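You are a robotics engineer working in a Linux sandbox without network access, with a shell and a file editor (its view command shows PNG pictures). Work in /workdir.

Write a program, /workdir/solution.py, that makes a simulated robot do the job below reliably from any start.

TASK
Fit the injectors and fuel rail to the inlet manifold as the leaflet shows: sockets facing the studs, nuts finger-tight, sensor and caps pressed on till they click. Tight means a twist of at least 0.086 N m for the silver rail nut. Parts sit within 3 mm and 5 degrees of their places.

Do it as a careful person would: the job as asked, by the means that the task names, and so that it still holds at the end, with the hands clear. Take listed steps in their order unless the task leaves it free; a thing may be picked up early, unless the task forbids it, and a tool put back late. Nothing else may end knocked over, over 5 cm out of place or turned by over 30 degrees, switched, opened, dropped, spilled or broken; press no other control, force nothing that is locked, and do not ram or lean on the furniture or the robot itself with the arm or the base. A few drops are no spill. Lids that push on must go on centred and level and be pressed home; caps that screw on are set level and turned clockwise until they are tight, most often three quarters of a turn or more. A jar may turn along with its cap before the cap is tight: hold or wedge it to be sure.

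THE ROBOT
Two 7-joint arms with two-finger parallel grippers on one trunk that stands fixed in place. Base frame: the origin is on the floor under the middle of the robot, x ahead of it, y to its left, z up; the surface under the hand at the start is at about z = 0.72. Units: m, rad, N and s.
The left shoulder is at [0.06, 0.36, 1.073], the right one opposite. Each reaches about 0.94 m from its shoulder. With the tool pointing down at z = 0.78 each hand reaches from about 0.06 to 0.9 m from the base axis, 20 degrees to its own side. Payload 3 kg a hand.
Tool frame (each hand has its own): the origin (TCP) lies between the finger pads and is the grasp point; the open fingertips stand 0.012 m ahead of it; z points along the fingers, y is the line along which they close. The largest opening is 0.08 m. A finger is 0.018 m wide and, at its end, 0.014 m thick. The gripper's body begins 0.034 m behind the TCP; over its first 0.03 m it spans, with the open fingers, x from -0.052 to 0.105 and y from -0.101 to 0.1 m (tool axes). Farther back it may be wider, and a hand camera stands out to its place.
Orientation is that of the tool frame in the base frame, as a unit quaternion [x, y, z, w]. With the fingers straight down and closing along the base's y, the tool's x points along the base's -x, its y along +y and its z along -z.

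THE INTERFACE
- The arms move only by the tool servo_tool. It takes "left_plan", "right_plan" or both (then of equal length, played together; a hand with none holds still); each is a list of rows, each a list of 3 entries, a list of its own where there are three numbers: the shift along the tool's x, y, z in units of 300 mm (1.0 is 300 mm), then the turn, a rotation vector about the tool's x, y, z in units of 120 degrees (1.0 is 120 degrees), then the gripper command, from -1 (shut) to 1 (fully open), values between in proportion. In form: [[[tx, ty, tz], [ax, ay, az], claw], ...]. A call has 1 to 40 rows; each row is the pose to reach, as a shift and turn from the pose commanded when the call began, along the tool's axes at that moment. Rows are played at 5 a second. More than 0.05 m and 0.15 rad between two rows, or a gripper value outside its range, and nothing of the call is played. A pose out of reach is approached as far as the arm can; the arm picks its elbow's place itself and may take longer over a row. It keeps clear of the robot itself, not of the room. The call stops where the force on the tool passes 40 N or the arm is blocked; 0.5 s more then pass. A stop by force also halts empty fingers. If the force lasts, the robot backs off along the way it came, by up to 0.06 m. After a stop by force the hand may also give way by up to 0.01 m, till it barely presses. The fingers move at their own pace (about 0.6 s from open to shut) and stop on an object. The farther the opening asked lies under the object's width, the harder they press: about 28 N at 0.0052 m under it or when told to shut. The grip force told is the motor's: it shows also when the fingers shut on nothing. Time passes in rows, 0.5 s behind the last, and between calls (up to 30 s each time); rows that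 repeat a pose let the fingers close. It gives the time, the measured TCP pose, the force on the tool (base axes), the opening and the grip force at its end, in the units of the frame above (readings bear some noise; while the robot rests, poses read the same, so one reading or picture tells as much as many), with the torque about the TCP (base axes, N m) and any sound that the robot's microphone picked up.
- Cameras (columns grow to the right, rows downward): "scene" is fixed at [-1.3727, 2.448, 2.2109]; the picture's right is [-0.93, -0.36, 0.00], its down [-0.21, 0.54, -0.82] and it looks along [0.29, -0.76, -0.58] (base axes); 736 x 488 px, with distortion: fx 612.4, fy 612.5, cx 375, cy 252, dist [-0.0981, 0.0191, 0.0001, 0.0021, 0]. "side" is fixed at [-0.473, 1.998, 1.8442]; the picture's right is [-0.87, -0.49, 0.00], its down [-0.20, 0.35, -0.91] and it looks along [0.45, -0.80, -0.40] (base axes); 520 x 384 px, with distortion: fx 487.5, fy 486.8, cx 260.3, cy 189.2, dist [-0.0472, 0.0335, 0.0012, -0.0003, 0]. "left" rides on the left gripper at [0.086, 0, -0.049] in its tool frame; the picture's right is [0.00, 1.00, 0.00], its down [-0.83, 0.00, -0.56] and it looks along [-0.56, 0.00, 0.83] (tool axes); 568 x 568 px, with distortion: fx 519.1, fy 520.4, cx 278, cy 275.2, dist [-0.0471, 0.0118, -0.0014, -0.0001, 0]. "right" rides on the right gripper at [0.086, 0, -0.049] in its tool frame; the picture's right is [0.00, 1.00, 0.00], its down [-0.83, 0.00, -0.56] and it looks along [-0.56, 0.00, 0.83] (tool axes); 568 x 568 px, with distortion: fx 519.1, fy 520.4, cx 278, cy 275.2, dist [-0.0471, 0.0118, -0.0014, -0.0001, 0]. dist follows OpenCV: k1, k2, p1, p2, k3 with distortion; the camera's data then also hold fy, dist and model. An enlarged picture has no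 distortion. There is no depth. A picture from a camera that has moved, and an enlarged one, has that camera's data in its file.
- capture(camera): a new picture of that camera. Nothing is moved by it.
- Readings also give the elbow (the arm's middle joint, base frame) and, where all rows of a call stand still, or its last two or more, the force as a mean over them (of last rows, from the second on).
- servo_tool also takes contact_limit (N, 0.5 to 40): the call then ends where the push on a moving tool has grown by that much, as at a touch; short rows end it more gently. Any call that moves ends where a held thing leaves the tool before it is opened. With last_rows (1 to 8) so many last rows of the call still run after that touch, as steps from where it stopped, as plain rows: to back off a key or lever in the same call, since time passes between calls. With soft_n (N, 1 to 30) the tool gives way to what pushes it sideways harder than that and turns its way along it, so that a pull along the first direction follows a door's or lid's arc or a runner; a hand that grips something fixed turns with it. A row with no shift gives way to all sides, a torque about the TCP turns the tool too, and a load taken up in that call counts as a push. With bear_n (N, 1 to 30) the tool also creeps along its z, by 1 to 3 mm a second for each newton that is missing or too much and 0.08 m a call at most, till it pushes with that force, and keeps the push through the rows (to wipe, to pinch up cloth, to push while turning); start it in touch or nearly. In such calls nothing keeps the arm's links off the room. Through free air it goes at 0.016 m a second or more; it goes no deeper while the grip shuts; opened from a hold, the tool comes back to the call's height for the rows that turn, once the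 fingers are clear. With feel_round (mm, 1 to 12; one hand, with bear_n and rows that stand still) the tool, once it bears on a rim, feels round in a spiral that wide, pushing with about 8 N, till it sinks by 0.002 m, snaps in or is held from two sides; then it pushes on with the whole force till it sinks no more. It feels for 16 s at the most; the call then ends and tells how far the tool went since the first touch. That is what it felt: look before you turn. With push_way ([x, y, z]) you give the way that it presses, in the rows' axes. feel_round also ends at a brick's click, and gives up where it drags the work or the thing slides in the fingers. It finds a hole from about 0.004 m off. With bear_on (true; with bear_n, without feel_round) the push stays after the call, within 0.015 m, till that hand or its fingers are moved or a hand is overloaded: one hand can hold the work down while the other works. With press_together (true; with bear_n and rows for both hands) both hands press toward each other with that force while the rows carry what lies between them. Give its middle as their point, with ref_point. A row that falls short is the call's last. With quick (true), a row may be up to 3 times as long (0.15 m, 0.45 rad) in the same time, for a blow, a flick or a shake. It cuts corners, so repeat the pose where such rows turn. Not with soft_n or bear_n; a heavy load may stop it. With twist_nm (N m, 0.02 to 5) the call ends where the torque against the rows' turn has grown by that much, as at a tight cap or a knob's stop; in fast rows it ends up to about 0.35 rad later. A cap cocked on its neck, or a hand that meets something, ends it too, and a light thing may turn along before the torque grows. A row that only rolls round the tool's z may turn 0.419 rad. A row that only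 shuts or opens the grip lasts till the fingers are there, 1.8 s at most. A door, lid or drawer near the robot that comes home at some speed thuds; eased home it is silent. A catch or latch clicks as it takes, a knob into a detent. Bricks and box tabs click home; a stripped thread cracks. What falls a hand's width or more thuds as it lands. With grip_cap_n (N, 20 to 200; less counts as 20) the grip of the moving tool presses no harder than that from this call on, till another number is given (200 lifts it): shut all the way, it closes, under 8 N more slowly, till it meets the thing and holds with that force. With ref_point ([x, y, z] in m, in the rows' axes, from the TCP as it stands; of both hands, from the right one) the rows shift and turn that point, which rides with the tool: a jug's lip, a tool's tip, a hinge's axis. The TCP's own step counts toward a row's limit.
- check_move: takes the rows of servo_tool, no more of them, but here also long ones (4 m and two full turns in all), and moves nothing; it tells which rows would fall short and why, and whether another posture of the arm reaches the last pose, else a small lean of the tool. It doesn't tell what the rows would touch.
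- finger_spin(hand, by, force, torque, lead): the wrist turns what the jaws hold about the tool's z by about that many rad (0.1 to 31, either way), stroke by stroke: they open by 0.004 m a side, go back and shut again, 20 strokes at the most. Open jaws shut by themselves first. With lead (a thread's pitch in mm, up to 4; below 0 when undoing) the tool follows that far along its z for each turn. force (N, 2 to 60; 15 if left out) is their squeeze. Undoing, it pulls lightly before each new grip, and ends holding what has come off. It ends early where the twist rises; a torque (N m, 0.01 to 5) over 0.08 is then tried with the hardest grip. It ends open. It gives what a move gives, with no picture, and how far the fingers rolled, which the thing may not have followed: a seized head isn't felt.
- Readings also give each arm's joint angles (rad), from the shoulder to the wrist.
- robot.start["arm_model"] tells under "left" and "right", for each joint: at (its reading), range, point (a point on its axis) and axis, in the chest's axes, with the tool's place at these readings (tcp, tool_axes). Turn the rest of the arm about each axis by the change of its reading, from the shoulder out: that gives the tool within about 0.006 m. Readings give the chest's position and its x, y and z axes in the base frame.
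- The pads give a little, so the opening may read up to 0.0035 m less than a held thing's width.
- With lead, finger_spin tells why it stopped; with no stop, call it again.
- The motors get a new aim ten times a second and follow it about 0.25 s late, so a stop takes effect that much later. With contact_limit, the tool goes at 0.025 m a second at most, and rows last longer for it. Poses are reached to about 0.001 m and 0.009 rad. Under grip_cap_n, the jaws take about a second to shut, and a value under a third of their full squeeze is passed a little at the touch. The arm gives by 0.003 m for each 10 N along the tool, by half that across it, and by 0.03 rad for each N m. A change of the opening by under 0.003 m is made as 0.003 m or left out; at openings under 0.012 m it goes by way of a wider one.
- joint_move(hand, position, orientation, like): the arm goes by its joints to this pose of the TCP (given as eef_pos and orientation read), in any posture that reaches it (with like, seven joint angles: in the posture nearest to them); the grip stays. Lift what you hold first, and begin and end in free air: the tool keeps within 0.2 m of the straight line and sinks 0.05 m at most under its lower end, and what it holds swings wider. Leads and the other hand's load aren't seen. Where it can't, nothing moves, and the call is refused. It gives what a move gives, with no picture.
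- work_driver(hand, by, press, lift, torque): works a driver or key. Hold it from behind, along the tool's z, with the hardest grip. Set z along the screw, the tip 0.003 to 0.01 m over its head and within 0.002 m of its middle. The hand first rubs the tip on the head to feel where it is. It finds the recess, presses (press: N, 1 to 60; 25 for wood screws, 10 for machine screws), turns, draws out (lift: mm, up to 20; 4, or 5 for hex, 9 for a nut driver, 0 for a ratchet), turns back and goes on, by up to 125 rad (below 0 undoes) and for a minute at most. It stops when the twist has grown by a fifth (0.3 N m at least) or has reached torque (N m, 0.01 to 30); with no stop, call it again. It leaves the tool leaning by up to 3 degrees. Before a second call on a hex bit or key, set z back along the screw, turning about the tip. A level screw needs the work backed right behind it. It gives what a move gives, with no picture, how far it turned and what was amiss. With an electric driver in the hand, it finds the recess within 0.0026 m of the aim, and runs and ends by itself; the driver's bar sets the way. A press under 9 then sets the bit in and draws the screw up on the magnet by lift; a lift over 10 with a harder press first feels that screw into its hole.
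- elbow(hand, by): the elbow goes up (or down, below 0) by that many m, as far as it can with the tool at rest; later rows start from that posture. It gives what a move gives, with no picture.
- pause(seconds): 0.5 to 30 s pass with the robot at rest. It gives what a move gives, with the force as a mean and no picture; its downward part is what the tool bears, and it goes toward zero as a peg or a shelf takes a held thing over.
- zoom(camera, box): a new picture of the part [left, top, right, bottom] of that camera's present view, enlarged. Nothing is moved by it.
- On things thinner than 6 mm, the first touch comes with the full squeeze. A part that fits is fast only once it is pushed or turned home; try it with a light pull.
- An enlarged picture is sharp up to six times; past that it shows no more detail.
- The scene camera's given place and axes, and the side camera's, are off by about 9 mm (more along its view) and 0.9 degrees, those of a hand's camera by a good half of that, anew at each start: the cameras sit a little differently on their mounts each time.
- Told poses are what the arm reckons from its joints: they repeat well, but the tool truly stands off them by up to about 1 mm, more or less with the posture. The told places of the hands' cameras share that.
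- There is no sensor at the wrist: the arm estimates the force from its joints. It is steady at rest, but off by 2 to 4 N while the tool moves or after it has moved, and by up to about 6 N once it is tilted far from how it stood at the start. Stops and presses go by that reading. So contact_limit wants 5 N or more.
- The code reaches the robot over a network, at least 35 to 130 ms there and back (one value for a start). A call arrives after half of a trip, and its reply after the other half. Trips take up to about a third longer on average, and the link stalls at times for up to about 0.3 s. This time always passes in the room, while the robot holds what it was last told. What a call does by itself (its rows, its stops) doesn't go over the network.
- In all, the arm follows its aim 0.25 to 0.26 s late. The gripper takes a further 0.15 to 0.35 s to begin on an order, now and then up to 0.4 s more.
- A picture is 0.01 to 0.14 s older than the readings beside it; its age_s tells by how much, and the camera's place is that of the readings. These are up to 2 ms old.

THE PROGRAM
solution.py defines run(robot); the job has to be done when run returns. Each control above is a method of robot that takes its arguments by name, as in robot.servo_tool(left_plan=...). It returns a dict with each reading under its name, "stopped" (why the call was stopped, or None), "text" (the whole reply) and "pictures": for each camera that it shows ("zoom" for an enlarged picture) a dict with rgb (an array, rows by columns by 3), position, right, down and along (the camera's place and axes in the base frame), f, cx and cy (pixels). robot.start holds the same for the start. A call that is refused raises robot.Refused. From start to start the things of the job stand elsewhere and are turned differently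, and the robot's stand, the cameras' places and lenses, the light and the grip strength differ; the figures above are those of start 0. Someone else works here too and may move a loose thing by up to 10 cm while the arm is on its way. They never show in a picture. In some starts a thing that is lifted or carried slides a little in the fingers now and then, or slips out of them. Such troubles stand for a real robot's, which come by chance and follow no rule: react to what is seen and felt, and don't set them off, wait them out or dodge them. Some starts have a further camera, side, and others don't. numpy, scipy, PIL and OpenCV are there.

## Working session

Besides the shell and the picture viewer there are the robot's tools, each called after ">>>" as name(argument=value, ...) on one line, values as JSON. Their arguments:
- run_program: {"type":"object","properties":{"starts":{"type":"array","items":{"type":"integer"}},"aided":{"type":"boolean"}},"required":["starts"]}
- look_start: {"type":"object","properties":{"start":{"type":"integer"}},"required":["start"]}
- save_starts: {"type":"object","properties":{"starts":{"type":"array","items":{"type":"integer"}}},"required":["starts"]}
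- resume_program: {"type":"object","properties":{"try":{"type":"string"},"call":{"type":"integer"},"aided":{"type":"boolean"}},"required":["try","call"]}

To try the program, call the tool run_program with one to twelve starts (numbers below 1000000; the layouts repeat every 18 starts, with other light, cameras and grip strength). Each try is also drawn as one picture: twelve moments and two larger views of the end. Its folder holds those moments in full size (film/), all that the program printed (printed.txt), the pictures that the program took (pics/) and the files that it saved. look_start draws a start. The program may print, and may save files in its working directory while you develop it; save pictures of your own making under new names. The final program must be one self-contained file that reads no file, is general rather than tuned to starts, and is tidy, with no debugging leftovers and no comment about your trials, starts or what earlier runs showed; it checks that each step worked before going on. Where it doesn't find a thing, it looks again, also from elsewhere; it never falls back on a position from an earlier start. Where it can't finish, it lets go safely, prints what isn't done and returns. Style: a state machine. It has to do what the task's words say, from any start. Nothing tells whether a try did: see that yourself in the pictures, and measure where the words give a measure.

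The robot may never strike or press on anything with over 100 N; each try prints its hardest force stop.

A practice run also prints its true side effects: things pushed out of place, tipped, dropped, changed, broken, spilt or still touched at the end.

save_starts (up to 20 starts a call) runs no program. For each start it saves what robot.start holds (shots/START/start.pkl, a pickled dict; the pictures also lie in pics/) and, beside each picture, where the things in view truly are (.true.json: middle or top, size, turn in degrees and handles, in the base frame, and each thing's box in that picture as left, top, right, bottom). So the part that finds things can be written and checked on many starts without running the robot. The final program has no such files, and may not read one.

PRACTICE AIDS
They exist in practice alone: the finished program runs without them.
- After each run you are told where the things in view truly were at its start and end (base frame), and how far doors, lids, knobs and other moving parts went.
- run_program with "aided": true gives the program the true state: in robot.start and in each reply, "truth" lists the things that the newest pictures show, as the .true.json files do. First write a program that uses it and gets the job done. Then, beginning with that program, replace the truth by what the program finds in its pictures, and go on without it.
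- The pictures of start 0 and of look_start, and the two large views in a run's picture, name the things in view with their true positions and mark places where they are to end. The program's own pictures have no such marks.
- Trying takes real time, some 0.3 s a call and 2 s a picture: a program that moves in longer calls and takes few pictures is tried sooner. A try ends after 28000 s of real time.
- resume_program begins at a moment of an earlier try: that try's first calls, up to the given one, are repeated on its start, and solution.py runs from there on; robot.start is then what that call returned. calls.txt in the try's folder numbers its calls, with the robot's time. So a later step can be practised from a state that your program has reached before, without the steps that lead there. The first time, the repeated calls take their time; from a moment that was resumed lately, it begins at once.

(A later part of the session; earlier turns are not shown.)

```bash
cd /workdir && cat src/e_motion.py
```

```text
# ---------------------------------------------------------------------------------------------
# Reach, room and moves
# ---------------------------------------------------------------------------------------------

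DOWN = pose(np.diag([-1.0, 1.0, -1.0]))
WIDE = 0.08
AMPLE = 0.018           # room enough for a fast move
LIFTS = [(0.03, 0), (0.08, 0), (0.14, 0), (0.2, 0), (0.2, 0.1), (0.32, 0.05)]       # up, and in toward the robot


class Trouble(Exception):
    """A step did not go as planned."""


class Chain:
    """The kinematics of one arm. Every method takes many postures or poses at once."""

    EASY = np.array([0, 0.2, 0, 1.9, 0, 1.2, 0])
    ELBOW_OUT = np.array([-1.1, 0.9, 1.2, 2.1, -1, 1.2, 0])

    def __init__(self, model, chest):
        self.zero = np.array(model['at'])
        self.low, self.high = np.array(model['range']).T
        self.points = apply(chest, model['point'])
        self.axes = unit(model['axis']) @ chest[:3, :3].T
        self.home = chest @ pose(Rotation.from_matrix(np.array(model['tool_axes']).T).as_matrix(), model['tcp'])

    def forward(self, q):
        """The tool's pose, the Jacobian and the joints' places."""
        R, p = np.tile(np.eye(3), (len(q), 1, 1)), np.zeros((len(q), 3))
        points, axes = [], []
        for point, axis, by in zip(self.points, self.axes, (q - self.zero).T[:, :, None, None]):
            points.append(R @ point + p)
            axes.append(R @ axis)
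            K = np.cross(np.eye(3), axis)
            R = R @ (np.eye(3) + np.sin(by) * K + (1 - np.cos(by)) * (K @ K))
            p = points[-1] - R @ point
        T = np.tile(np.eye(4), (len(q), 1, 1))
        T[:, :3, :3], T[:, :3, 3] = R @ self.home[:3, :3], R @ self.home[:3, 3] + p
        points, axes = np.stack(points, 1), np.stack(axes, 1)
        return T, np.concatenate([np.cross(axes, T[:, None, :3, 3] - points), axes], 2).transpose(0, 2, 1), points

    def strains(self, q):
        """For each joint, how ill at ease it is."""
        margin = np.minimum(q - self.low, self.high - q)
        cost = (np.maximum(0.5 - margin, 0) / 0.4) ** 2 + (0.03, 0.03, 0.06, 0.03, 0.06, 0.03, 0.03) * (q - self.EASY) ** 2
        cost[:, 3] += (np.maximum(0.95 - q[:, 3], 0) / 0.4) ** 2
        cost[:, 5] += (np.maximum(0.6 - q[:, 5], 0) / 0.6) ** 2 + (np.maximum(q[:, 5] - 2.2, 0) / 0.4) ** 2
        return cost

    def strain(self, q):
        return self.strains(q).sum(1)

    def pursue(self, q, goals, steps, ease=0.0):
        """Move the joints as little as will reach the goals; give the postures and which have arrived."""
        for k in range(steps + 1):
            T, J, _ = self.forward(q)
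            miss = np.hstack([goals[:, :3, 3] - T[:, :3, 3], rotation_vector(goals[:, :3, :3] @ T[:, :3, :3].transpose(0, 2, 1))])
            if k == steps:
                return q, (norm(miss[:, :3]) < 2 * MM) & (norm(miss[:, 3:]) < 0.01)
            relief = -(self.strains(q + 1e-3) - self.strains(q - 1e-3)) / 2e-3 * ease if ease and k < steps - 3 else 0 * q
            relief = relief / np.maximum(norm(relief) / 0.25, 1)[:, None]
            pull = np.linalg.solve(J @ J.transpose(0, 2, 1) + 2e-4 * np.eye(6), miss[..., None] - J @ relief[..., None])
            by = (J.transpose(0, 2, 1) @ pull)[..., 0] + relief
            q = np.clip(q + by / np.maximum(np.abs(by).max(1, keepdims=True) / 0.5, 1), self.low + 0.06, self.high - 0.06)
            q[:, 3] = np.maximum(q[:, 3], 0.52)

    def solve(self, goals):
        """The easiest postures for tool poses, and their strain; it is infinite out of reach."""
        best, least = np.tile(self.EASY, (len(goals), 1)), np.full(len(goals), np.inf)
        wrist = goals[:, :3, 3] - 0.2 * goals[:, :3, 2] - self.points[0]
        for start, toll in ((self.EASY, 0), (self.ELBOW_OUT, 0.6)):
            todo = np.flatnonzero((least > 0.5 + toll) & (norm(wrist) < 0.82))
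            if not len(todo):
                break
            q = np.tile(start, (len(todo), 1))
            q[:, 0] += np.arctan2(wrist[todo, 1], wrist[todo, 0]) * np.sign(self.axes[0, 2])
            T, J, _ = self.forward(q)
            roll = (rotation_vector(goals[todo, :3, :3] @ T[:, :3, :3].transpose(0, 2, 1)) * J[:, 3:, 6]).sum(1)
            middle = (self.low[6] + self.high[6]) / 2
            q[:, 6] = (roll - middle + math.pi) % (2 * math.pi) + middle - math.pi
            q, arrived = self.pursue(q, goals[todo], 18, ease=0.6)
            strain = np.where(arrived, self.strain(q) + toll, np.inf)
            better = strain < least[todo]
            best[todo[better]], least[todo[better]] = q[better], strain[better]
        return best, least

    def follow(self, q, path):
        """The postures along a path of poses, or None if the arm can't follow it smoothly."""
        postures = [q[None]]
        for T in path:
            q, arrived = self.pursue(postures[-1], T[None], 3)
            if not arrived[0] or np.abs(q - postures[-1]).max() > 0.8:
                return None
            postures.append(q)
        return np.vstack(postures)


class Field:
    """The distance to a shape, looked up in a grid."""

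    def __init__(self, shape, step, limit):
        self.step, self.low = step, shape.corners.min(0) - limit - step
        axes = [np.arange(low, high, step) for low, high in zip(self.low, shape.corners.max(0) + limit + 2 * step)]
        grid = np.stack(np.meshgrid(*axes, indexing='ij'), -1)
        self.values = distance(shape.solids, grid.reshape(-1, 3), limit).reshape(grid.shape[:3]).astype(np.float32)

    def least(self, poses, points):
        """For each pose of the shape, its distance to the nearest of the points."""
        result, top = [], np.array(self.values.shape) - 1
        for some in np.array_split(poses, len(poses) // 100 + 1):
            local = (points[None] - some[:, None, :3, 3]).astype(np.float32) @ some[:, :3, :3].astype(np.float32)
            index = np.clip((local - self.low) / self.step + 0.5, 0, top).astype(np.intp)
            result.append(self.values[index[..., 0], index[..., 1], index[..., 2]].min(1))
        return np.concatenate(result)


HAND_FIELD = Field(HAND, 2 * MM, 0.03)
HAND_POINTS = np.vstack([HAND.corners[(HAND.corners[:, 2] > -0.11) | (np.abs(HAND.corners[:, :2]).max(1) > 0.03)],
                         np.array([(x, y, z) for x, z in ((16, -34), (-16, -34), (20, -38), (-20, -38)) for y in range(-80, 81, 10)]) * MM])
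FINGER_POINTS = FINGER.skin[(FINGER.skin[:, 1] > 12 * MM) | (FINGER.skin[:, 2] > 5 * MM) | (np.abs(FINGER.skin[:, 0]) > 8 * MM)][::2]
FINGER_POINTS = np.vstack([FINGER_POINTS, FINGER.corners])


def finger_points(opening):
    """Points on both fingers in the tool frame, for one opening or for each of many."""
    left = FINGER_POINTS + np.multiply.outer(opening, EY / 2)[..., None, :]
    return np.concatenate([left, left * (-1, -1, 1)], -2)


def spread_out(poses, points):
    return points @ poses[:, :3, :3].transpose(0, 2, 1) + poses[:, None, :3, 3]


class Room:
    """How much room the hand has among the things on the bench; the leaflet counts as closer than it is."""

    def __init__(self, bench, without=None):
        self.height, self.solids = bench.height, bench.solids(without)
        things = [(shape, bench.manifold) for shape in (MANIFOLD, RACK, BLOCK) if bench.manifold is not None]
        things += [(part.kind.shape, part.pose) for part in bench.parts if part is not without]
        if bench.leaflet is not None:
            things.append((LEAFLET, bench.leaflet @ shift(-8 * MM)))
            self.solids = self.solids + LEAFLET.placed(things[-1][1])
        points = np.vstack([apply(T, shape.skin) for shape, T in things] + [np.zeros((1, 3))])
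        self.points = points[np.unique((points / (5 * MM)).round(), axis=0, return_index=True)[1]]

    def around(self, poses, points, floor=1):
        """The room round points that ride with each pose; the room over the bench top counts floor times."""
        at = spread_out(poses, points)
        room = distance(self.solids, at.reshape(-1, 3)).reshape(at.shape[:2])
        return np.minimum(room, (at[..., 2] - self.height) * floor).min(1)

    def fingers(self, tools, opening, floor=1):
        return self.around(tools, finger_points(opening), floor)

    def body(self, tools):
        corners = spread_out(tools, HAND.corners)
        low, high = corners.min((0, 1)) - 0.03, corners.max((0, 1)) + 0.03
        near = self.points[((self.points > low) & (self.points < high)).all(1)]
        room = self.around(tools, HAND_POINTS)
        return np.minimum(room, HAND_FIELD.least(tools, near)) if len(near) else room

    def links(self, joints):
        """The room round the wrist and the forearm, given the joints' places."""
        at = joints[:, None, 5] + np.array([0, 0.25, 0.5])[:, None] * (joints[:, None, 3] - joints[:, None, 5])
        room = np.minimum(distance(self.solids, at.reshape(-1, 3), 0.12).reshape(at.shape[:2]), at[..., 2] - self.height)
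        return room.min(1) - 0.085


def divided(way, step=0.04, arc=0.13):
    """Evenly spaced poses along a way, without its first."""
    path = []
    for A, B in zip(way, way[1:]):
        length, swept = gap(A, B)
        count = max(1, math.ceil(length / step), math.ceil(swept / arc))
        path += [between(A, B, (k + 1) / count) for k in range(count)]
    return path


def at_height(T, z):
    return moved(T, max(z - T[2, 3], 0) * EZ)


class Arm:
    """One arm with its gripper and camera."""

    def __init__(self, link, name):
        self.link, self.name = link, name
        start = link.robot.start
        self.chain = Chain(link.model[name], pose(np.array(start['chest axes']).T, start['chest position']))
        self.side = np.sign(self.chain.points[0, 1])
        self.aim = self.opening
        self.camera = None

    @property
    def tool(self):
        reading = self.link.reading
        return pose(Rotation.from_quat(reading[self.name + '_orientation']).as_matrix(), reading[self.name + '_eef_pos'])

    @property
    def joints(self):
        return np.array(self.link.reading[self.name + '_joint angles'])

    @property
    def opening(self):
        return self.link.reading[self.name + '_gripper_width']

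    @property
    def force(self):
        return np.array(self.link.reading[self.name + '_wrist_force'])

    def play(self, path, opening=None, **options):
        """Take the tool through poses that lie close together; give why it stopped, if it did."""
        self.aim = self.aim if opening is None else opening
        for first in range(0, len(path), 40):
            steps = [inverse(self.tool) @ T for T in path[first:first + 40]]
            rows = [[(T[:3, 3] / 0.3).tolist(), (rotation_vector(T) / (120 * DEG)).tolist(),
                     float(np.clip(2 * self.aim / WIDE - 1, -1, 1))] for T in steps]
            if stopped := self.link.call('servo_tool', **{self.name + '_plan': rows}, **options)['stopped']:
                return stopped
        return None

    def go(self, *way, opening=None, step=0.04, rest=0, **options):
        path = divided([self.tool, *way], step)
        return self.play(path + path[-1:] * rest, opening, **options)

    def creep(self, T, limit=8, opening=None):
        """Go slowly toward a pose till something is touched; give how much of the way is left."""
        self.go(T, step=0.005, opening=opening, contact_limit=limit)
        return gap(self.tool, T)[0]

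    def push(self, force, **options):
        """Bear straight down."""
        self.play([self.tool] * 6, bear_n=force, push_way=(-self.tool[2, :3]).tolist(), **options)

    def grip(self, opening, **options):
        return self.play([self.tool], opening, **options)

    def look(self, point=None, radius=None):
        """A picture of all that the camera sees, or of what lies within a radius of a point."""
        size = self.link.picture_size
        box = [0, 0, size, size]
        if point is not None:
            x, y, z = apply(inverse(self.tool @ self.camera.mount), point)
            half = np.clip(self.link.focus * radius / z, size / 12, size / 2)
            u, v = np.clip(size / 2 + self.link.focus * np.array([x, y]) / z, half, size - half)
            box = [float(edge) for edge in (u - half, v - half, u + half, v + half)]
        picture = self.link.call('zoom', camera=self.name, box=box)['pictures']['zoom']
        told = pose(Rotation.from_matrix(np.column_stack([picture[k] for k in ('right', 'down', 'along')])).as_matrix(),
                    picture['position'])
        if self.camera is None:
            self.told_mount = inverse(self.tool) @ told
            self.camera = Camera(self.told_mount)
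        return View(picture, self.camera, pose(told @ inverse(self.told_mount), self.tool[:3, 3]), self.opening)

    def berth(self, path, room, load, opening):
        """The least room that the hand, and the points it carries, have along a path, but for its tight ends."""
        tools = np.array(divided([self.tool, *path], 0.012, 0.08))
        clear = np.minimum(room.fingers(tools, opening), room.body(tools))
        if load is not None:
            clear = np.minimum(clear, room.around(tools, load))
        leaving = 0.25 * norm(tools[:, :3, 3] - self.tool[:3, 3]) + min(clear[0], 4 * MM)
        arriving = 0.25 * norm(tools[:, :3, 3] - tools[-1, :3, 3]) + np.clip(clear[-1], 1 * MM, 4 * MM)
        return clear[clear < np.minimum(leaving, arriving) - 2 * MM].min(initial=AMPLE)

    def ways(self, goal, posture, bench):
        """Paths to a pose, from low and direct ones to high ones that keep near the robot."""
        start = self.tool
        turning = self.chain.forward(np.linspace(self.joints, posture, 5))[0]
        if gap(start, goal)[1] < 1.2:
            turning = [between(start, goal, share) for share in np.linspace(0, 1, 5)]
        for rise, pull, level, back in [(0, 0, False, 0)] + [(*lift, level, back) for back in (0, 0.06)
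                                                             for lift in LIFTS for level in (False, True)]:
            first, last = start @ shift(z=-back), goal @ shift(z=-back)
            top = max(first[2, 3], last[2, 3], bench.height + rise + 0.08)
            A, B = (at_height(T, top if level else min(T[2, 3] + rise, top)) for T in (first, last))
            middle = [pose(R, A[:3, 3] + share * (B[:3, 3] - A[:3, 3]) - pull * math.sin(math.pi * share) * EX)
                      for R, share in zip(turning[1:4], (0.25, 0.5, 0.75))]
            way = [start, first, A, *middle, B, last, goal]
            yield evenly([T for T, before in zip(way, [None] + way) if before is None or sum(gap(T, before)) > 1e-4])

    def best_way(self, goal, posture, bench, room, load, opening):
        """The path to a pose that has most room and leaves the arm most at ease, with its cost."""
        options = []
        for path in self.ways(goal, posture, bench):
            berth = self.berth(path, room, load, opening)
            postures = self.chain.follow(self.joints, path) if berth > 3 * MM else None
            if postures is not None and room.links(self.chain.forward(postures)[2]).min() > 0:
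                strain = self.chain.strain(postures[-1:])[0]
                options.append((strain + 3 * (1 - berth / AMPLE) ** 2, strain, berth, path))
                if sum(option[2] == AMPLE for option in options) > 3 * (strain > self.chain.strain(posture[None])[0] + 0.5):
                    break
        return min(options, key=lambda option: option[0], default=(np.inf, np.inf, 0, None))[1:]

    def travel(self, goal, bench, part=None, opening=None):
        """Go to a pose through free air, holding a part or not."""
        room = Room(bench, part)
        load = None if part is None else apply(inverse(self.tool) @ part.pose, part.kind.shape.skin[::3])
        width = max(self.opening, opening or 0)
        (posture,), (strain,) = self.chain.solve(goal[None])
        if not np.isfinite(strain):
            raise Trouble('a pose is out of reach')
        for leeway in (0.8, np.inf):
            reached, berth, path = self.best_way(goal, posture, bench, room, load, width)
            if reached - strain < leeway:
                path = path if berth > 8 * MM else divided([self.tool, *path], 0.02, 0.07)
                if stopped := self.play(path + path[-1:], opening):
                    raise Trouble(stopped)
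                if gap(self.tool, goal)[0] < 0.012 and gap(self.tool, goal)[1] < 0.05:
                    return
            if leeway < np.inf:
                self.change_posture(goal, posture, bench, room, load)
        raise Trouble('there is no free way')

    def change_posture(self, goal, posture, bench, room, load):
        """Rise, and go by the joints to a place above a pose, in the posture that suits it."""
        def aloft(T):
            return pose(T, (np.clip(T[0, 3], 0.42, 0.62), T[1, 3], max(T[2, 3], bench.height + 0.28)))
        ups = [[self.tool @ shift(z=-back), at_height(self.tool @ shift(z=-back), bench.height + 0.2), aloft(self.tool)]
               for back in (0, 0.04, 0.1)]
        up = next((way for way in ups if self.berth(way, room, load, self.opening) > 4 * MM), None)
        if up is None:
            return
        if stopped := self.go(*up):
            raise Trouble(stopped)
        way, like = divided([goal, aloft(goal)]), posture[None]
        for T in way:
            like, _ = self.chain.pursue(like, T[None], 3)
        likes = np.vstack([like, self.chain.solve(aloft(goal)[None])[0]])
        downs = [self.chain.follow(q, [*way[::-1], goal]) for q in likes]
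        like = likes[np.argmin([np.inf if down is None else self.chain.strain(down).max() for down in downs])]
        if not self.take_posture(like):
            postures = np.linspace(self.joints, like, 13)
            tools, _, joints = self.chain.forward(postures)
            if (room.links(joints).min() > 0.02 and tools[:, 2, 3].min() > bench.height + 0.18
                    and self.berth(list(tools[1:]), room, load, self.opening) == AMPLE):
                all(self.take_posture(q) for q in postures[3::3])

    def take_posture(self, q):
        """Go to a posture by the joints; give whether the robot has found a way."""
        T = self.chain.forward(q[None])[0][0]
        try:
            reply = self.link.call('joint_move', hand=self.name, position=T[:3, 3].tolist(), like=q.tolist(),
                                   orientation=Rotation.from_matrix(T[:3, :3]).as_quat().tolist())
        except Trouble:
            return False
        if reply['stopped']:
            raise Trouble(reply['stopped'])
        return True

    def viewpoint(self, point, distances, slant, heading, bench):
        """The tool pose from which to see a point, as near to a wished slant and heading as is easy."""
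        options = list(itertools.product(distances, slant + np.array([0, -15, 15, 30]) * DEG, heading + np.arange(-5, 7) * 20 * DEG))
        tools = np.array([shift(*point) @ turn(h * EZ) @ turn(-s * EY) @ pose(np.column_stack([EY, EX, -EZ])) @ shift(z=-d)
                          @ inverse(self.camera.mount) for d, s, h in options])
        postures, cost = self.chain.solve(tools)
        room = Room(bench)
        clear = np.minimum.reduce([room.fingers(tools, WIDE), room.body(tools), room.links(self.chain.forward(postures)[2])])
        cost += [4 * abs(d - distances[0]) + 2.5 * abs(s - slant) + 1.5 * abs(h - heading) for d, s, h in options]
        cost[clear < 0.025] = np.inf
        for k in np.argsort(cost)[:np.isfinite(cost).sum()]:
            eye = (tools[k] @ self.camera.mount)[:3, 3]
            if not hidden(room.solids, eye, (point + unit(eye - point) * 0.03)[None])[0]:
                return tools[k]
        return None


def evenly(way):
    """Poses along a way, about one row of the arm apart."""
    fine = [way[0]] + divided(way, 0.005, 0.016)
    gone = np.cumsum([0] + [max(length / 0.04, swept / 0.125) for length, swept in map(gap, fine, fine[1:])])
    marks = np.linspace(0, gone[-1], math.ceil(gone[-1] + 1e-6) + 1)[1:]
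    return [fine[min(k, len(fine) - 1)] for k in np.searchsorted(gone, marks)]


class Link:
    """The robot, with the newest of its readings."""

    def __init__(self, robot):
        self.robot, self.reading = robot, dict(robot.start)
        self.model = robot.start['arm_model']
        picture = robot.start['pictures']['left']
        self.picture_size, self.focus = min(picture['rgb'].shape[:2]), picture['f']
        self.clicks = 0

    def call(self, control, **arguments):
        try:
            reply = getattr(self.robot, control)(**arguments)
        except self.robot.Refused as refusal:
            raise Trouble(f'{control} was refused: {refusal}') from None
        self.reading.update(reply)
        self.clicks += any(sound in str(reply.get('heard')) for sound in ('snap', 'click'))
        return reply
```

```bash
cd /workdir && cat src/f_plan.py
```

```text
# ---------------------------------------------------------------------------------------------
# Grips, and the route of a part to its seat
# ---------------------------------------------------------------------------------------------

@dataclass(eq=False)
class Seat:
    """A place in the manifold's frame where a part goes straight down by some way till it is home (mm)."""
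    kind: Kind
    spot: tuple
    height: float
    way: float
    final: bool = True
    part: Part = None
    effort: int = 0         # how many states have been spent on it
    redone: bool = False

    def home(self, bench):
        return bench.manifold @ shift(*np.array([*self.spot, self.height]) * MM)

    def targets(self, bench):
        """The poses that the part may have in it."""
        return self.home(bench) @ spins(12 if not self.final else ROUND if self.kind.symmetry > 1 else 1)

    def covers(self, other):
        """Whether a part in it sits on one in another seat."""
        return (self.kind, other.kind) in ((RAIL, INJECTOR), (RAIL, SPACER), (NUT, RAIL)) or (
            (self.kind, other.kind) == (INJECTOR, SEAL) and self.spot == other.spot)

    @property
    def shape(self):
        return MANIFOLD if self.final else RACK if self.kind is INJECTOR else BLOCK

    @property
    def sunk(self):
        """How much of the part ends up inside a hole."""
        return self.way * MM if self.kind in (SEAL, INJECTOR, SENSOR) else 0.0


def leaflet_seats():
    return ([Seat(SEAL, spot, 56.5, 4) for spot in BOSSES] + [Seat(INJECTOR, spot, 44.5, 24) for spot in BOSSES]
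            + [Seat(SPACER, spot, 109, 46) for spot in STUDS] + [Seat(RAIL, (0, 0), 115, 16)]
            + [Seat(NUT, spot, 143, 12) for spot in STUDS]
            + [Seat(RED_CAP, VALVE, 143, 12), Seat(YELLOW_CAP, NIPPLE, 72, 12), Seat(SENSOR, PORT, 67.5, 13)])


HOLDERS = [Seat(INJECTOR, spot, 6, 24, False) for spot in RACK_HOLES] + [Seat(SENSOR, BLOCK_HOLE, 7, 13, False)]

# Where the pads may bear (mm): across a width, between two heights on the z of a frame in the part.
Hold = namedtuple('Hold', 'width low high levels azimuths breadth toll frame', defaults=[(0,), (0,), 0, np.eye(4)])
ACROSS = [middle + by for middle in (90, 270) for by in (-45, -30, -20, -12, -6, 0, 6, 12, 20, 30, 45)] + [0, 180]
HOLDS = {
    SEAL: [Hold(19, 0.5, 11.5, (6, 9, 11.5, 14.5, 16))],
    SPACER: [Hold(17, 0.5, 29.5, (10, 17, 23, 28))],
    NUT: [Hold(13, 2, 11, (6.5, 9, 12, 14), breadth=(-3, 3))],
    RED_CAP: [Hold(15, 0.5, 16.5, (8, 11, 14, 17, 20))],
    YELLOW_CAP: [Hold(15, 0.5, 16.5, (8, 11, 14, 17, 20))],
    INJECTOR: [Hold(17, 24, 66.5, (28, 33, 38), ACROSS), Hold(17, 24, 66.5, (56, 62), (0, 180)),
               Hold(30.5, 51, 61.5, (56, 59), (90, 270), frame=shift(-6.75 * MM)),
               Hold(9.1, 2, 24, (13,), ACROSS, toll=2), Hold(11.4, 67, 78, (77,), ACROSS, toll=2),
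               Hold(11.8, 9, 21, (17, 20, 23), (90, 270), (-5, 0, 5), 1, shift(z=56.2 * MM) @ turn(-90 * DEG * EY))],
    SENSOR: [Hold(21.8, 15, 27, (21, 24, 27, 30), (0, 180), (-6, 0, 6)),
             Hold(37.9, 17.5, 26.5, (22, 25, 28), (90, 270), (-5, 0, 5), frame=shift(-7 * MM))],
    RAIL: [Hold(18.8, 13, 26, (21, 24), (90, 270), (-8, 0, 8), abs(y) / 40, shift(y=y * MM)) for y in (0, -12, 12)]
          + [Hold(21, 0.5, 10, (2, 4), (0, 180), toll=4)]
          + [Hold(20, 20, 50, (38, 44), (0, 180), toll=4, frame=shift(0, y * MM, 26 * MM) @ turn(-90 * DEG * EY)) for _, y in STUDS],
}
TILTS = np.array([0, 12, 24, 36, 48, 63, 70, 80, 90, 105, 120, 135, 155, 180]) * DEG
BACK_OFF = 0.06
ROLL = 0.56             # how steeply the line that the fingers close along may slope
Grips = namedtuple('Grips', 'tools widths costs depths')
Hop = namedtuple('Hop', 'arm part grip width opening pick lift target seat cost rough', defaults=[False])


@cache
def grips_of(kind):
    """The ways to hold a part: the tool's pose in its frame, the width, the cost and the fingers' lowest point."""
    found = []
    for width, low, high, levels, azimuths, breadth, toll, frame in HOLDS[kind]:
        lines = np.array([(u, 0, z) for u in breadth for z in np.arange(low, high, 0.25)]) * MM
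        for tilt, level, bite in itertools.product([*TILTS, *-TILTS[1:-1]], levels, (9, 6.5, 4.5, 3, *[0] * (len(breadth) > 2))):
            T = shift(z=level * MM) @ turn(tilt * EY) @ DOWN @ shift(z=(bite - 12) * MM)
            u, _, z = apply(inverse(T), lines).T / MM
            inside = np.minimum(9 - np.abs(u), 8.5 - np.abs(z - 3.5))
            length = 0.25 * (inside > 0.8).sum() / len(breadth)
            if length > 2.5 and inside.max() > 2.2 and (bite == 9 or abs(math.sin(tilt)) > 0.7):
                cost = (4.5 / length) ** 2 + (2.6 / inside.max()) ** 2 + 0.25 * abs(math.sin(tilt)) + toll
                found += [(frame @ turn(azimuth * DEG * EZ) @ T, width * MM, cost) for azimuth in azimuths]
    tools, widths, costs = map(np.array, zip(*found))
    free = HAND_FIELD.least(tools, kind.shape.skin) > 3.5 * MM
    for back in (0, 12 * MM, 24 * MM):
        points = spread_out(tools @ shift(z=-back), finger_points(widths + 5 * MM))
        free &= distance(kind.shape.solids, points.reshape(-1, 3)).reshape(len(tools), -1).min(1) > (0.3 if kind is NUT else 1.8) * MM
    return Grips(tools[free], widths[free], costs[free], spread_out(tools[free], FINGER.corners)[..., 2].min(1))


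def pinches(tools, points):
    """What it costs to close the pads on a body's points from some tool poses; the poses centred on it; its widths."""
    x, y, z = np.moveaxis((points[None] - tools[:, None, :3, 3]).astype(np.float32) @ tools[:, :3, :3].astype(np.float32), -1, 0)
    inside = np.minimum(9 * MM - np.abs(x), 8.5 * MM - np.abs(z - 3.5 * MM))

    def bounds(where):
        return np.where(where, y, -1).max(1), np.where(where, y, 1).min(1)
    (high, low), (high_in, low_in) = bounds(inside > 0), bounds(inside > 3 * MM)
    most, least = bounds((np.abs(x) < 11 * MM) & (z < 13 * MM))
    touches = [(inside > 0) & (np.abs(y - side[:, None]) < 0.6 * MM) for side in (high, low)]
    a, b = (np.stack([(x * touch).sum(1), (z * touch).sum(1)], 1) / (touch.sum(1)[:, None] + 1e-9) for touch in touches)
    width = np.maximum(high - low, 1 * MM)
    cost = ((high - low - high_in + low_in) / (1.2 * MM)) ** 2 + (norm(a - b) / width / 0.4) ** 2
    cost += ((most - least - width) / (2 * MM)) ** 2 + norm(tools[:, :3, 3] - points.mean(0)) / 0.05
    cost[(high_in - low_in < 6 * MM) | (most - least > 0.06)] = np.inf
    return cost, risen(tools, tools[:, :3, 1] * (most + least)[:, None] / 2), most - least


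def likenesses(kind, T):
    """The poses in which a part looks as it does in T."""
    poses = T @ spins(kind.symmetry)
    if kind.reversible:
        poses = np.vstack([poses, poses @ shift(z=2 * kind.shape.middle[2]) @ turn(math.pi * EX)])
    return poses


def risen(poses, by):
    poses = poses.copy()
    poses[:, :3, 3] += by
    return poses


def tightness(room, least, snug):
    """What it costs to have only so much room."""
    return np.where(room > least, (snug / np.maximum(room, 1e-6)) ** 2, np.inf)


def add_costs(cost, *tests):
    """Add to the costs what each test says of those that are still finite."""
    for test in tests:
        if len(left := np.flatnonzero(np.isfinite(cost))):
            cost[left] += test(left)
    return cost


class Planner:
    """Finds the next hop of a part: to its seat if a grip allows, else to a holder or a free spot first."""

    def __init__(self, bench, arms, part, shunned=()):
        self.bench, self.arms, self.part, self.kind = bench, arms, part, part.kind
        self.room, self.grips = Room(bench, part), grips_of(part.kind)
        self.shunned, self.exits = shunned, {}

    def upright(self, poses):
        """For each pose of the part and each grip, whether the hand comes from above and clears the bench."""
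        rows = np.einsum('pj,gjk->pgk', poses[:, 2], self.grips.tools)
        possible = (np.abs(rows[..., 1]) < ROLL) & (rows[..., 2] < -0.15)
        low = np.minimum((rows[possible, :3] @ HAND.corners.T).min(1) - 3 * MM, (rows[possible, :3] @ FINGER.corners.T).min(1))
        possible[possible] = low + rows[possible, 3] > self.bench.height + 0.5 * MM
        return possible

    def blocked(self, tools, openings, way):
        """Infinite where the hand can't move by a way, else zero."""
        cost = np.zeros(len(tools))
        for share in (0.3, 1.0):
            there = risen(tools, share * way)
            add_costs(cost, lambda k: np.where(self.room.body(there[k]) > 2 * MM, 0, np.inf),
                      lambda k: np.where(self.room.fingers(there[k], openings[k], floor=2) > 1.2 * MM, 0, np.inf))
        return cost

    def narrowness(self, tools, openings):
        """The cost of the hand's standing in poses, and of backing out of them."""
        return add_costs(np.zeros(len(tools)), lambda k: tightness(self.room.body(tools[k]), 2 * MM, 5.5 * MM),
                         lambda k: tightness(self.room.fingers(tools[k], openings[k], floor=2), 1.2 * MM, 2 * MM),
                         lambda k: self.blocked(tools[k], openings[k], -tools[k, :3, 2] * BACK_OFF))

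    def fits(self, arm, tool, width):
        """Whether the hand can stand in a pose at all."""
        tools = tool[None]
        return min(self.room.body(tools)[0], self.room.fingers(tools, width)[0]) > 0 and np.isfinite(self.effort(arm, tools)[0])

    def effort(self, arm, tools):
        postures, strain = arm.chain.solve(tools)
        across = np.maximum(-arm.side * tools[:, 1, 3] - 0.15, 0)
        return np.where(self.room.links(arm.chain.forward(postures)[2]) > 0, strain + 8 * across, np.inf)

    def shyness(self, tools):
        """A cost for each time that a pose much like one of these has failed."""
        return sum(2.5 * (norm(tools[:, :3, 3] - failed[:3, 3]) < 12 * MM) * (np.einsum('nij,ij->n', tools[:, :3, :3], failed[:3, :3]) > 2.9)
                   for failed in self.shunned)

    def ways_out(self, T):
        """The ways to draw the part out from among the things round it, steepest first."""
        if T.tobytes() not in self.exits:
            ways = [EZ] + [apply(spin @ turn(slant * DEG * EY), EZ) for slant in (20, 38, 55) for spin in spins(8)]
            free = (way for way in ways if self.room.around(risen(np.array([T] * 4), np.outer((8, 16, 26, 40), way) * MM),
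                                                            self.kind.shape.skin).min() > -1.5 * MM)
            first = next(free, EZ)
            self.exits[T.tobytes()] = [0.04 * way for way in (first, *itertools.islice(free, 0 if first is EZ else 3))]
        return self.exits[T.tobytes()]

    def picks(self, T, tools, widths, standing):
        """The costs of taking the part with some tool poses, with the openings to come with and the ways to lift it."""
        openings = widths + 5 * MM
        cost = self.narrowness(tools, openings) + 3 * np.abs(tools[:, 2, 1]) + 1.5
        least = self.room.fingers(tools, openings, floor=9)
        for margin, relief in ((8 * MM, 1.0), (14 * MM, 0.5)):
            wider = (self.room.fingers(tools, widths + margin, floor=9) > np.minimum(least - 0.1 * MM, margin / 3)) & (openings > widths + margin / 2)
            openings, cost = np.where(wider, widths + margin, openings), cost - relief * wider
        lifts, stuck = np.zeros((len(tools), 3)), np.isfinite(cost)
        for way in [0.04 * EZ] if standing else self.ways_out(T):
            free = np.isfinite(add_costs(np.where(stuck, 0, np.inf), lambda k: self.blocked(tools[k], widths[k], way)))
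            lifts[free], cost[free], stuck = way, cost[free] + 2 * (1 - unit(way)[2]), stuck & ~free
        lifts[stuck] = -tools[stuck, :3, 2] * 0.05
        cost[stuck] += np.inf if standing else 1.0
        return cost + self.shyness(tools), openings, lifts

    def placings(self, arm, tools, widths, seat, cost):
        """The costs of bringing the part down and letting go of it with some tool poses, added to those given."""
        return add_costs(cost + self.shyness(tools), lambda k: self.effort(arm, tools[k]),
                         lambda k: self.narrowness(tools[k], widths[k] + 6 * MM),
                         lambda k: self.blocked(tools[k], widths[k], EZ * ((seat.way if seat else 0) + 25) * MM))

    def hops(self, T, standing, targets, seat, bound):
        """The best hops from a pose to some others that cost less than a bound, cheapest first."""
        grips, poses, best = self.grips, likenesses(self.kind, T), {}
        can_pick, can_place = self.upright(poses), self.upright(targets)
        static = grips.costs + np.where(can_pick.any(0) & can_place.any(0), 0, np.inf)
        if seat:
            static[grips.depths < seat.sunk + 1.2 * MM] = np.inf
        if seat and seat.final:
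            static += (5 if self.kind is not NUT else 1e4) * (1 + grips.tools[:, 2, 2])
        order = np.argsort(static)[:(static < bound).sum()]
        size = max(4, 400 // max(len(poses), len(targets)))
        for chunk in (order[first:first + size] for first in range(0, len(order), size)):
            if static[chunk[0]] + 0.8 > min([bound] + [hop.cost for hop in best.values()]):
                break
            p, g = np.nonzero(can_pick[:, chunk])
            taking = poses[p] @ grips.tools[chunk[g]]
            base, openings, lifts = self.picks(T, taking, grips.widths[chunk[g]], standing)
            for arm in self.arms:
                turning = norm(rotation_vector(inverse(arm.tool) @ taking))
                cost = add_costs(base + static[chunk[g]] + 0.15 * turning, lambda k: self.effort(arm, taking[k]))
                taken = {g[k]: k for k in np.argsort(cost)[:(cost < bound).sum()][::-1]}
                t, h = np.nonzero(can_place[:, chunk] & np.isin(np.arange(len(chunk)), list(taken)))
                placing, widths = targets[t] @ grips.tools[chunk[h]], grips.widths[chunk[h]]
                total = self.placings(arm, placing, widths, seat, np.array([cost[taken[k]] for k in h]))
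                for k in np.flatnonzero(total < bound):
                    j = taken[h[k]]
                    hop = Hop(arm, self.part, grips.tools[chunk[h[k]]], widths[k], openings[j], taking[j], lifts[j], targets[t[k]],
                              seat, total[k] + 0.15 * gap(taking[j], placing[k])[1])
                    best[t[k]] = min(hop, best.get(t[k], hop), key=lambda hop: hop.cost)
        return sorted(best.values(), key=lambda hop: hop.cost)

    def free_spots(self):
        """Two places on the bench with room all round, which both arms reach."""
        spots = np.array([(x, y, self.bench.height) for x in np.arange(0.40, 0.62, 0.03) for y in np.arange(-0.24, 0.25, 0.04)])
        room = distance(self.room.solids, spots + 0.01 * EZ, 0.3) - self.kind.shape.radius
        cost = 20 * np.maximum(0.07 - room, 0) + 2 * np.abs(spots[:, 1]) + 3 * np.abs(spots[:, 0] - 0.51)
        order = [k for k in np.argsort(cost) if room[k] > 0.015]
        return [spots[k] for k in order[:1]] + [spots[k] for k in order if norm(spots[k] - spots[order[0]]) > 0.1][:1]

    def stops(self, T, standing, spots):
        """Where the part may be put down on its way: sets of poses, each with its holder or None."""
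        for holder in HOLDERS if not standing else ():
            above = risen(holder.home(self.bench)[None], 0.035 * EZ)
            if holder.kind is self.kind and self.room.around(above, self.kind.shape.skin)[0] > 4 * MM:
                yield holder.targets(self.bench), holder
        rests = sorted(self.kind.rests[:self.kind.steady], key=lambda rest: -rest[2, :3] @ T[2, :3])
        for rest, spot in itertools.product(rests, self.free_spots()) if spots else ():
            yield shift(*spot) @ spins(8) @ rest, None

    def route(self, T, seat, standing=False, spots=1, bound=40):
        """The first hop of a cheap route from a pose to a seat, with the cost of the whole route; or None."""
        found = self.hops(T, standing, seat.targets(self.bench), seat, bound)[:1]
        usual = 5.0 if self.kind in (INJECTOR, SENSOR) else 1.0
        for targets, holder in self.stops(T, standing, spots):
            ahead = 2.5 if holder else 4.0 + usual
            least = min([bound] + [hop.cost for hop in found])
            if least < ahead + (4.0 if holder else 3.0):
                continue
            for hop in self.hops(T, standing, targets, holder, least - ahead)[:3 if holder else 6]:
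                toll = 1.5 if holder else 3.0
                if rest := self.route(hop.target, seat, bool(holder), 0 if holder else spots - 1, least - hop.cost - toll):
                    found.append(hop._replace(cost=hop.cost + rest.cost + toll))
                    least = found[-1].cost
                    if rest.cost + toll < ahead + 2:
                        break
        return min(found, key=lambda hop: hop.cost, default=None)


    def onward(self, hop, seat):
        """For a part that is already held: the hop to a seat, if one is given and will do, or to a stop; or None."""
        options = [(seat.targets(self.bench), seat, 0)] if seat and not hop.rough else []
        options += [(targets, holder, 5 if holder else 8) for targets, holder in self.stops(self.part.pose, hop.rough, 1)]
        as_held = resting(self.kind.shape, pose(self.part.pose), self.kind.key)
        options += [(shift(*spot) @ spins(12) @ as_held, None, 12) for spot in self.free_spots()]
        found = []
        for targets, where, toll in options:
            tools = targets @ hop.grip
            possible = (np.abs(tools[:, 2, 1]) < ROLL) & (tools[:, 2, 2] < (-0.99 if where and self.kind is NUT else -0.1))
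            cost = toll + 0.15 * norm(rotation_vector(inverse(hop.arm.tool) @ tools))
            cost = self.placings(hop.arm, tools, np.full(len(tools), hop.width), where, np.where(possible, cost, np.inf))
            found += [hop._replace(target=T, seat=where, cost=c) for T, c in zip(targets, cost) if np.isfinite(c)]
        return min(found, key=lambda hop: hop.cost, default=None)

    def pinch_costs(self, tools, points):
        """The costs of pinches that need not be neat, which fall steadily toward poses that have room."""
        def shortage(room, wanted):
            return (np.maximum(wanted - room, 0) / (1.5 * MM)) ** 2
        cost, tools, widths = map(np.concatenate, zip(*(pinches(some, points) for some in np.array_split(tools, len(tools) // 200 + 1))))
        add_costs(cost, lambda k: shortage(self.room.fingers(tools[k], widths[k] + 5 * MM, floor=1.5), 3.5 * MM),
                  lambda k: shortage(np.minimum(self.room.body(tools[k]), HAND_FIELD.least(tools[k], points[::8])), 6 * MM),
                  lambda k: shortage(self.room.body(tools[k] @ shift(z=-0.02)), 5 * MM) + self.shyness(tools[k]))
        near = np.flatnonzero(cost < 20)
        cost[cost >= 20] += 20
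        if len(near):
            cost[near] += np.minimum.reduce([self.effort(arm, tools[near]) for arm in self.arms] + [np.full(len(near), 20)])
        return cost, tools, widths

    def extraction(self, start=None):
        """A hop to a free spot, with any pinch that there is room for, near a given one or anywhere; or None."""
        T, random = self.part.pose, np.random.default_rng(len(self.shunned))
        points = apply(T, self.kind.shape.surface(1.5 * MM, 2.5 * MM))
        if start is None:
            tools = DOWN @ spins(360)[random.integers(360, size=12000)]
            tools = jittered(risen(tools, random.choice(points, len(tools)) + 3 * MM * EZ), 3 * MM, (0.25, 0.45, 0), random)
        else:
            tools = jittered(np.array([start] * 300), 1 * MM, 0.03, random)
        cost, tools, widths = self.pinch_costs(tools, points)
        cost, tools, widths = (values[np.argsort(cost)[:40]] for values in (cost, tools, widths))
        for scale in np.geomspace(1 if start is None else 0.4, 0.15, 14):
            tries = self.pinch_costs(jittered(np.repeat(tools, 15, 0), 1.5 * MM * scale, 0.08 * scale, random), points)
            best = tries[0].reshape(-1, 15).argmin(1) + 15 * np.arange(len(tools))
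            better = tries[0][best] < cost
            cost[better], tools[better], widths[better] = (values[best][better] for values in tries)
        extra, openings, lifts = self.picks(T, tools, widths, False)
        cost += extra
        for k in np.argsort(cost)[:(cost < 30).sum()]:
            arm = min(self.arms, key=lambda arm: self.effort(arm, tools[k:k + 1])[0])
            hop = Hop(arm, self.part, inverse(T) @ tools[k], widths[k], openings[k], tools[k], lifts[k], None, None, 0, True)
            if np.isfinite(self.effort(arm, tools[k:k + 1])[0]) and (hop := self.onward(hop, None)):
                return hop._replace(cost=cost[k])
        return None
```

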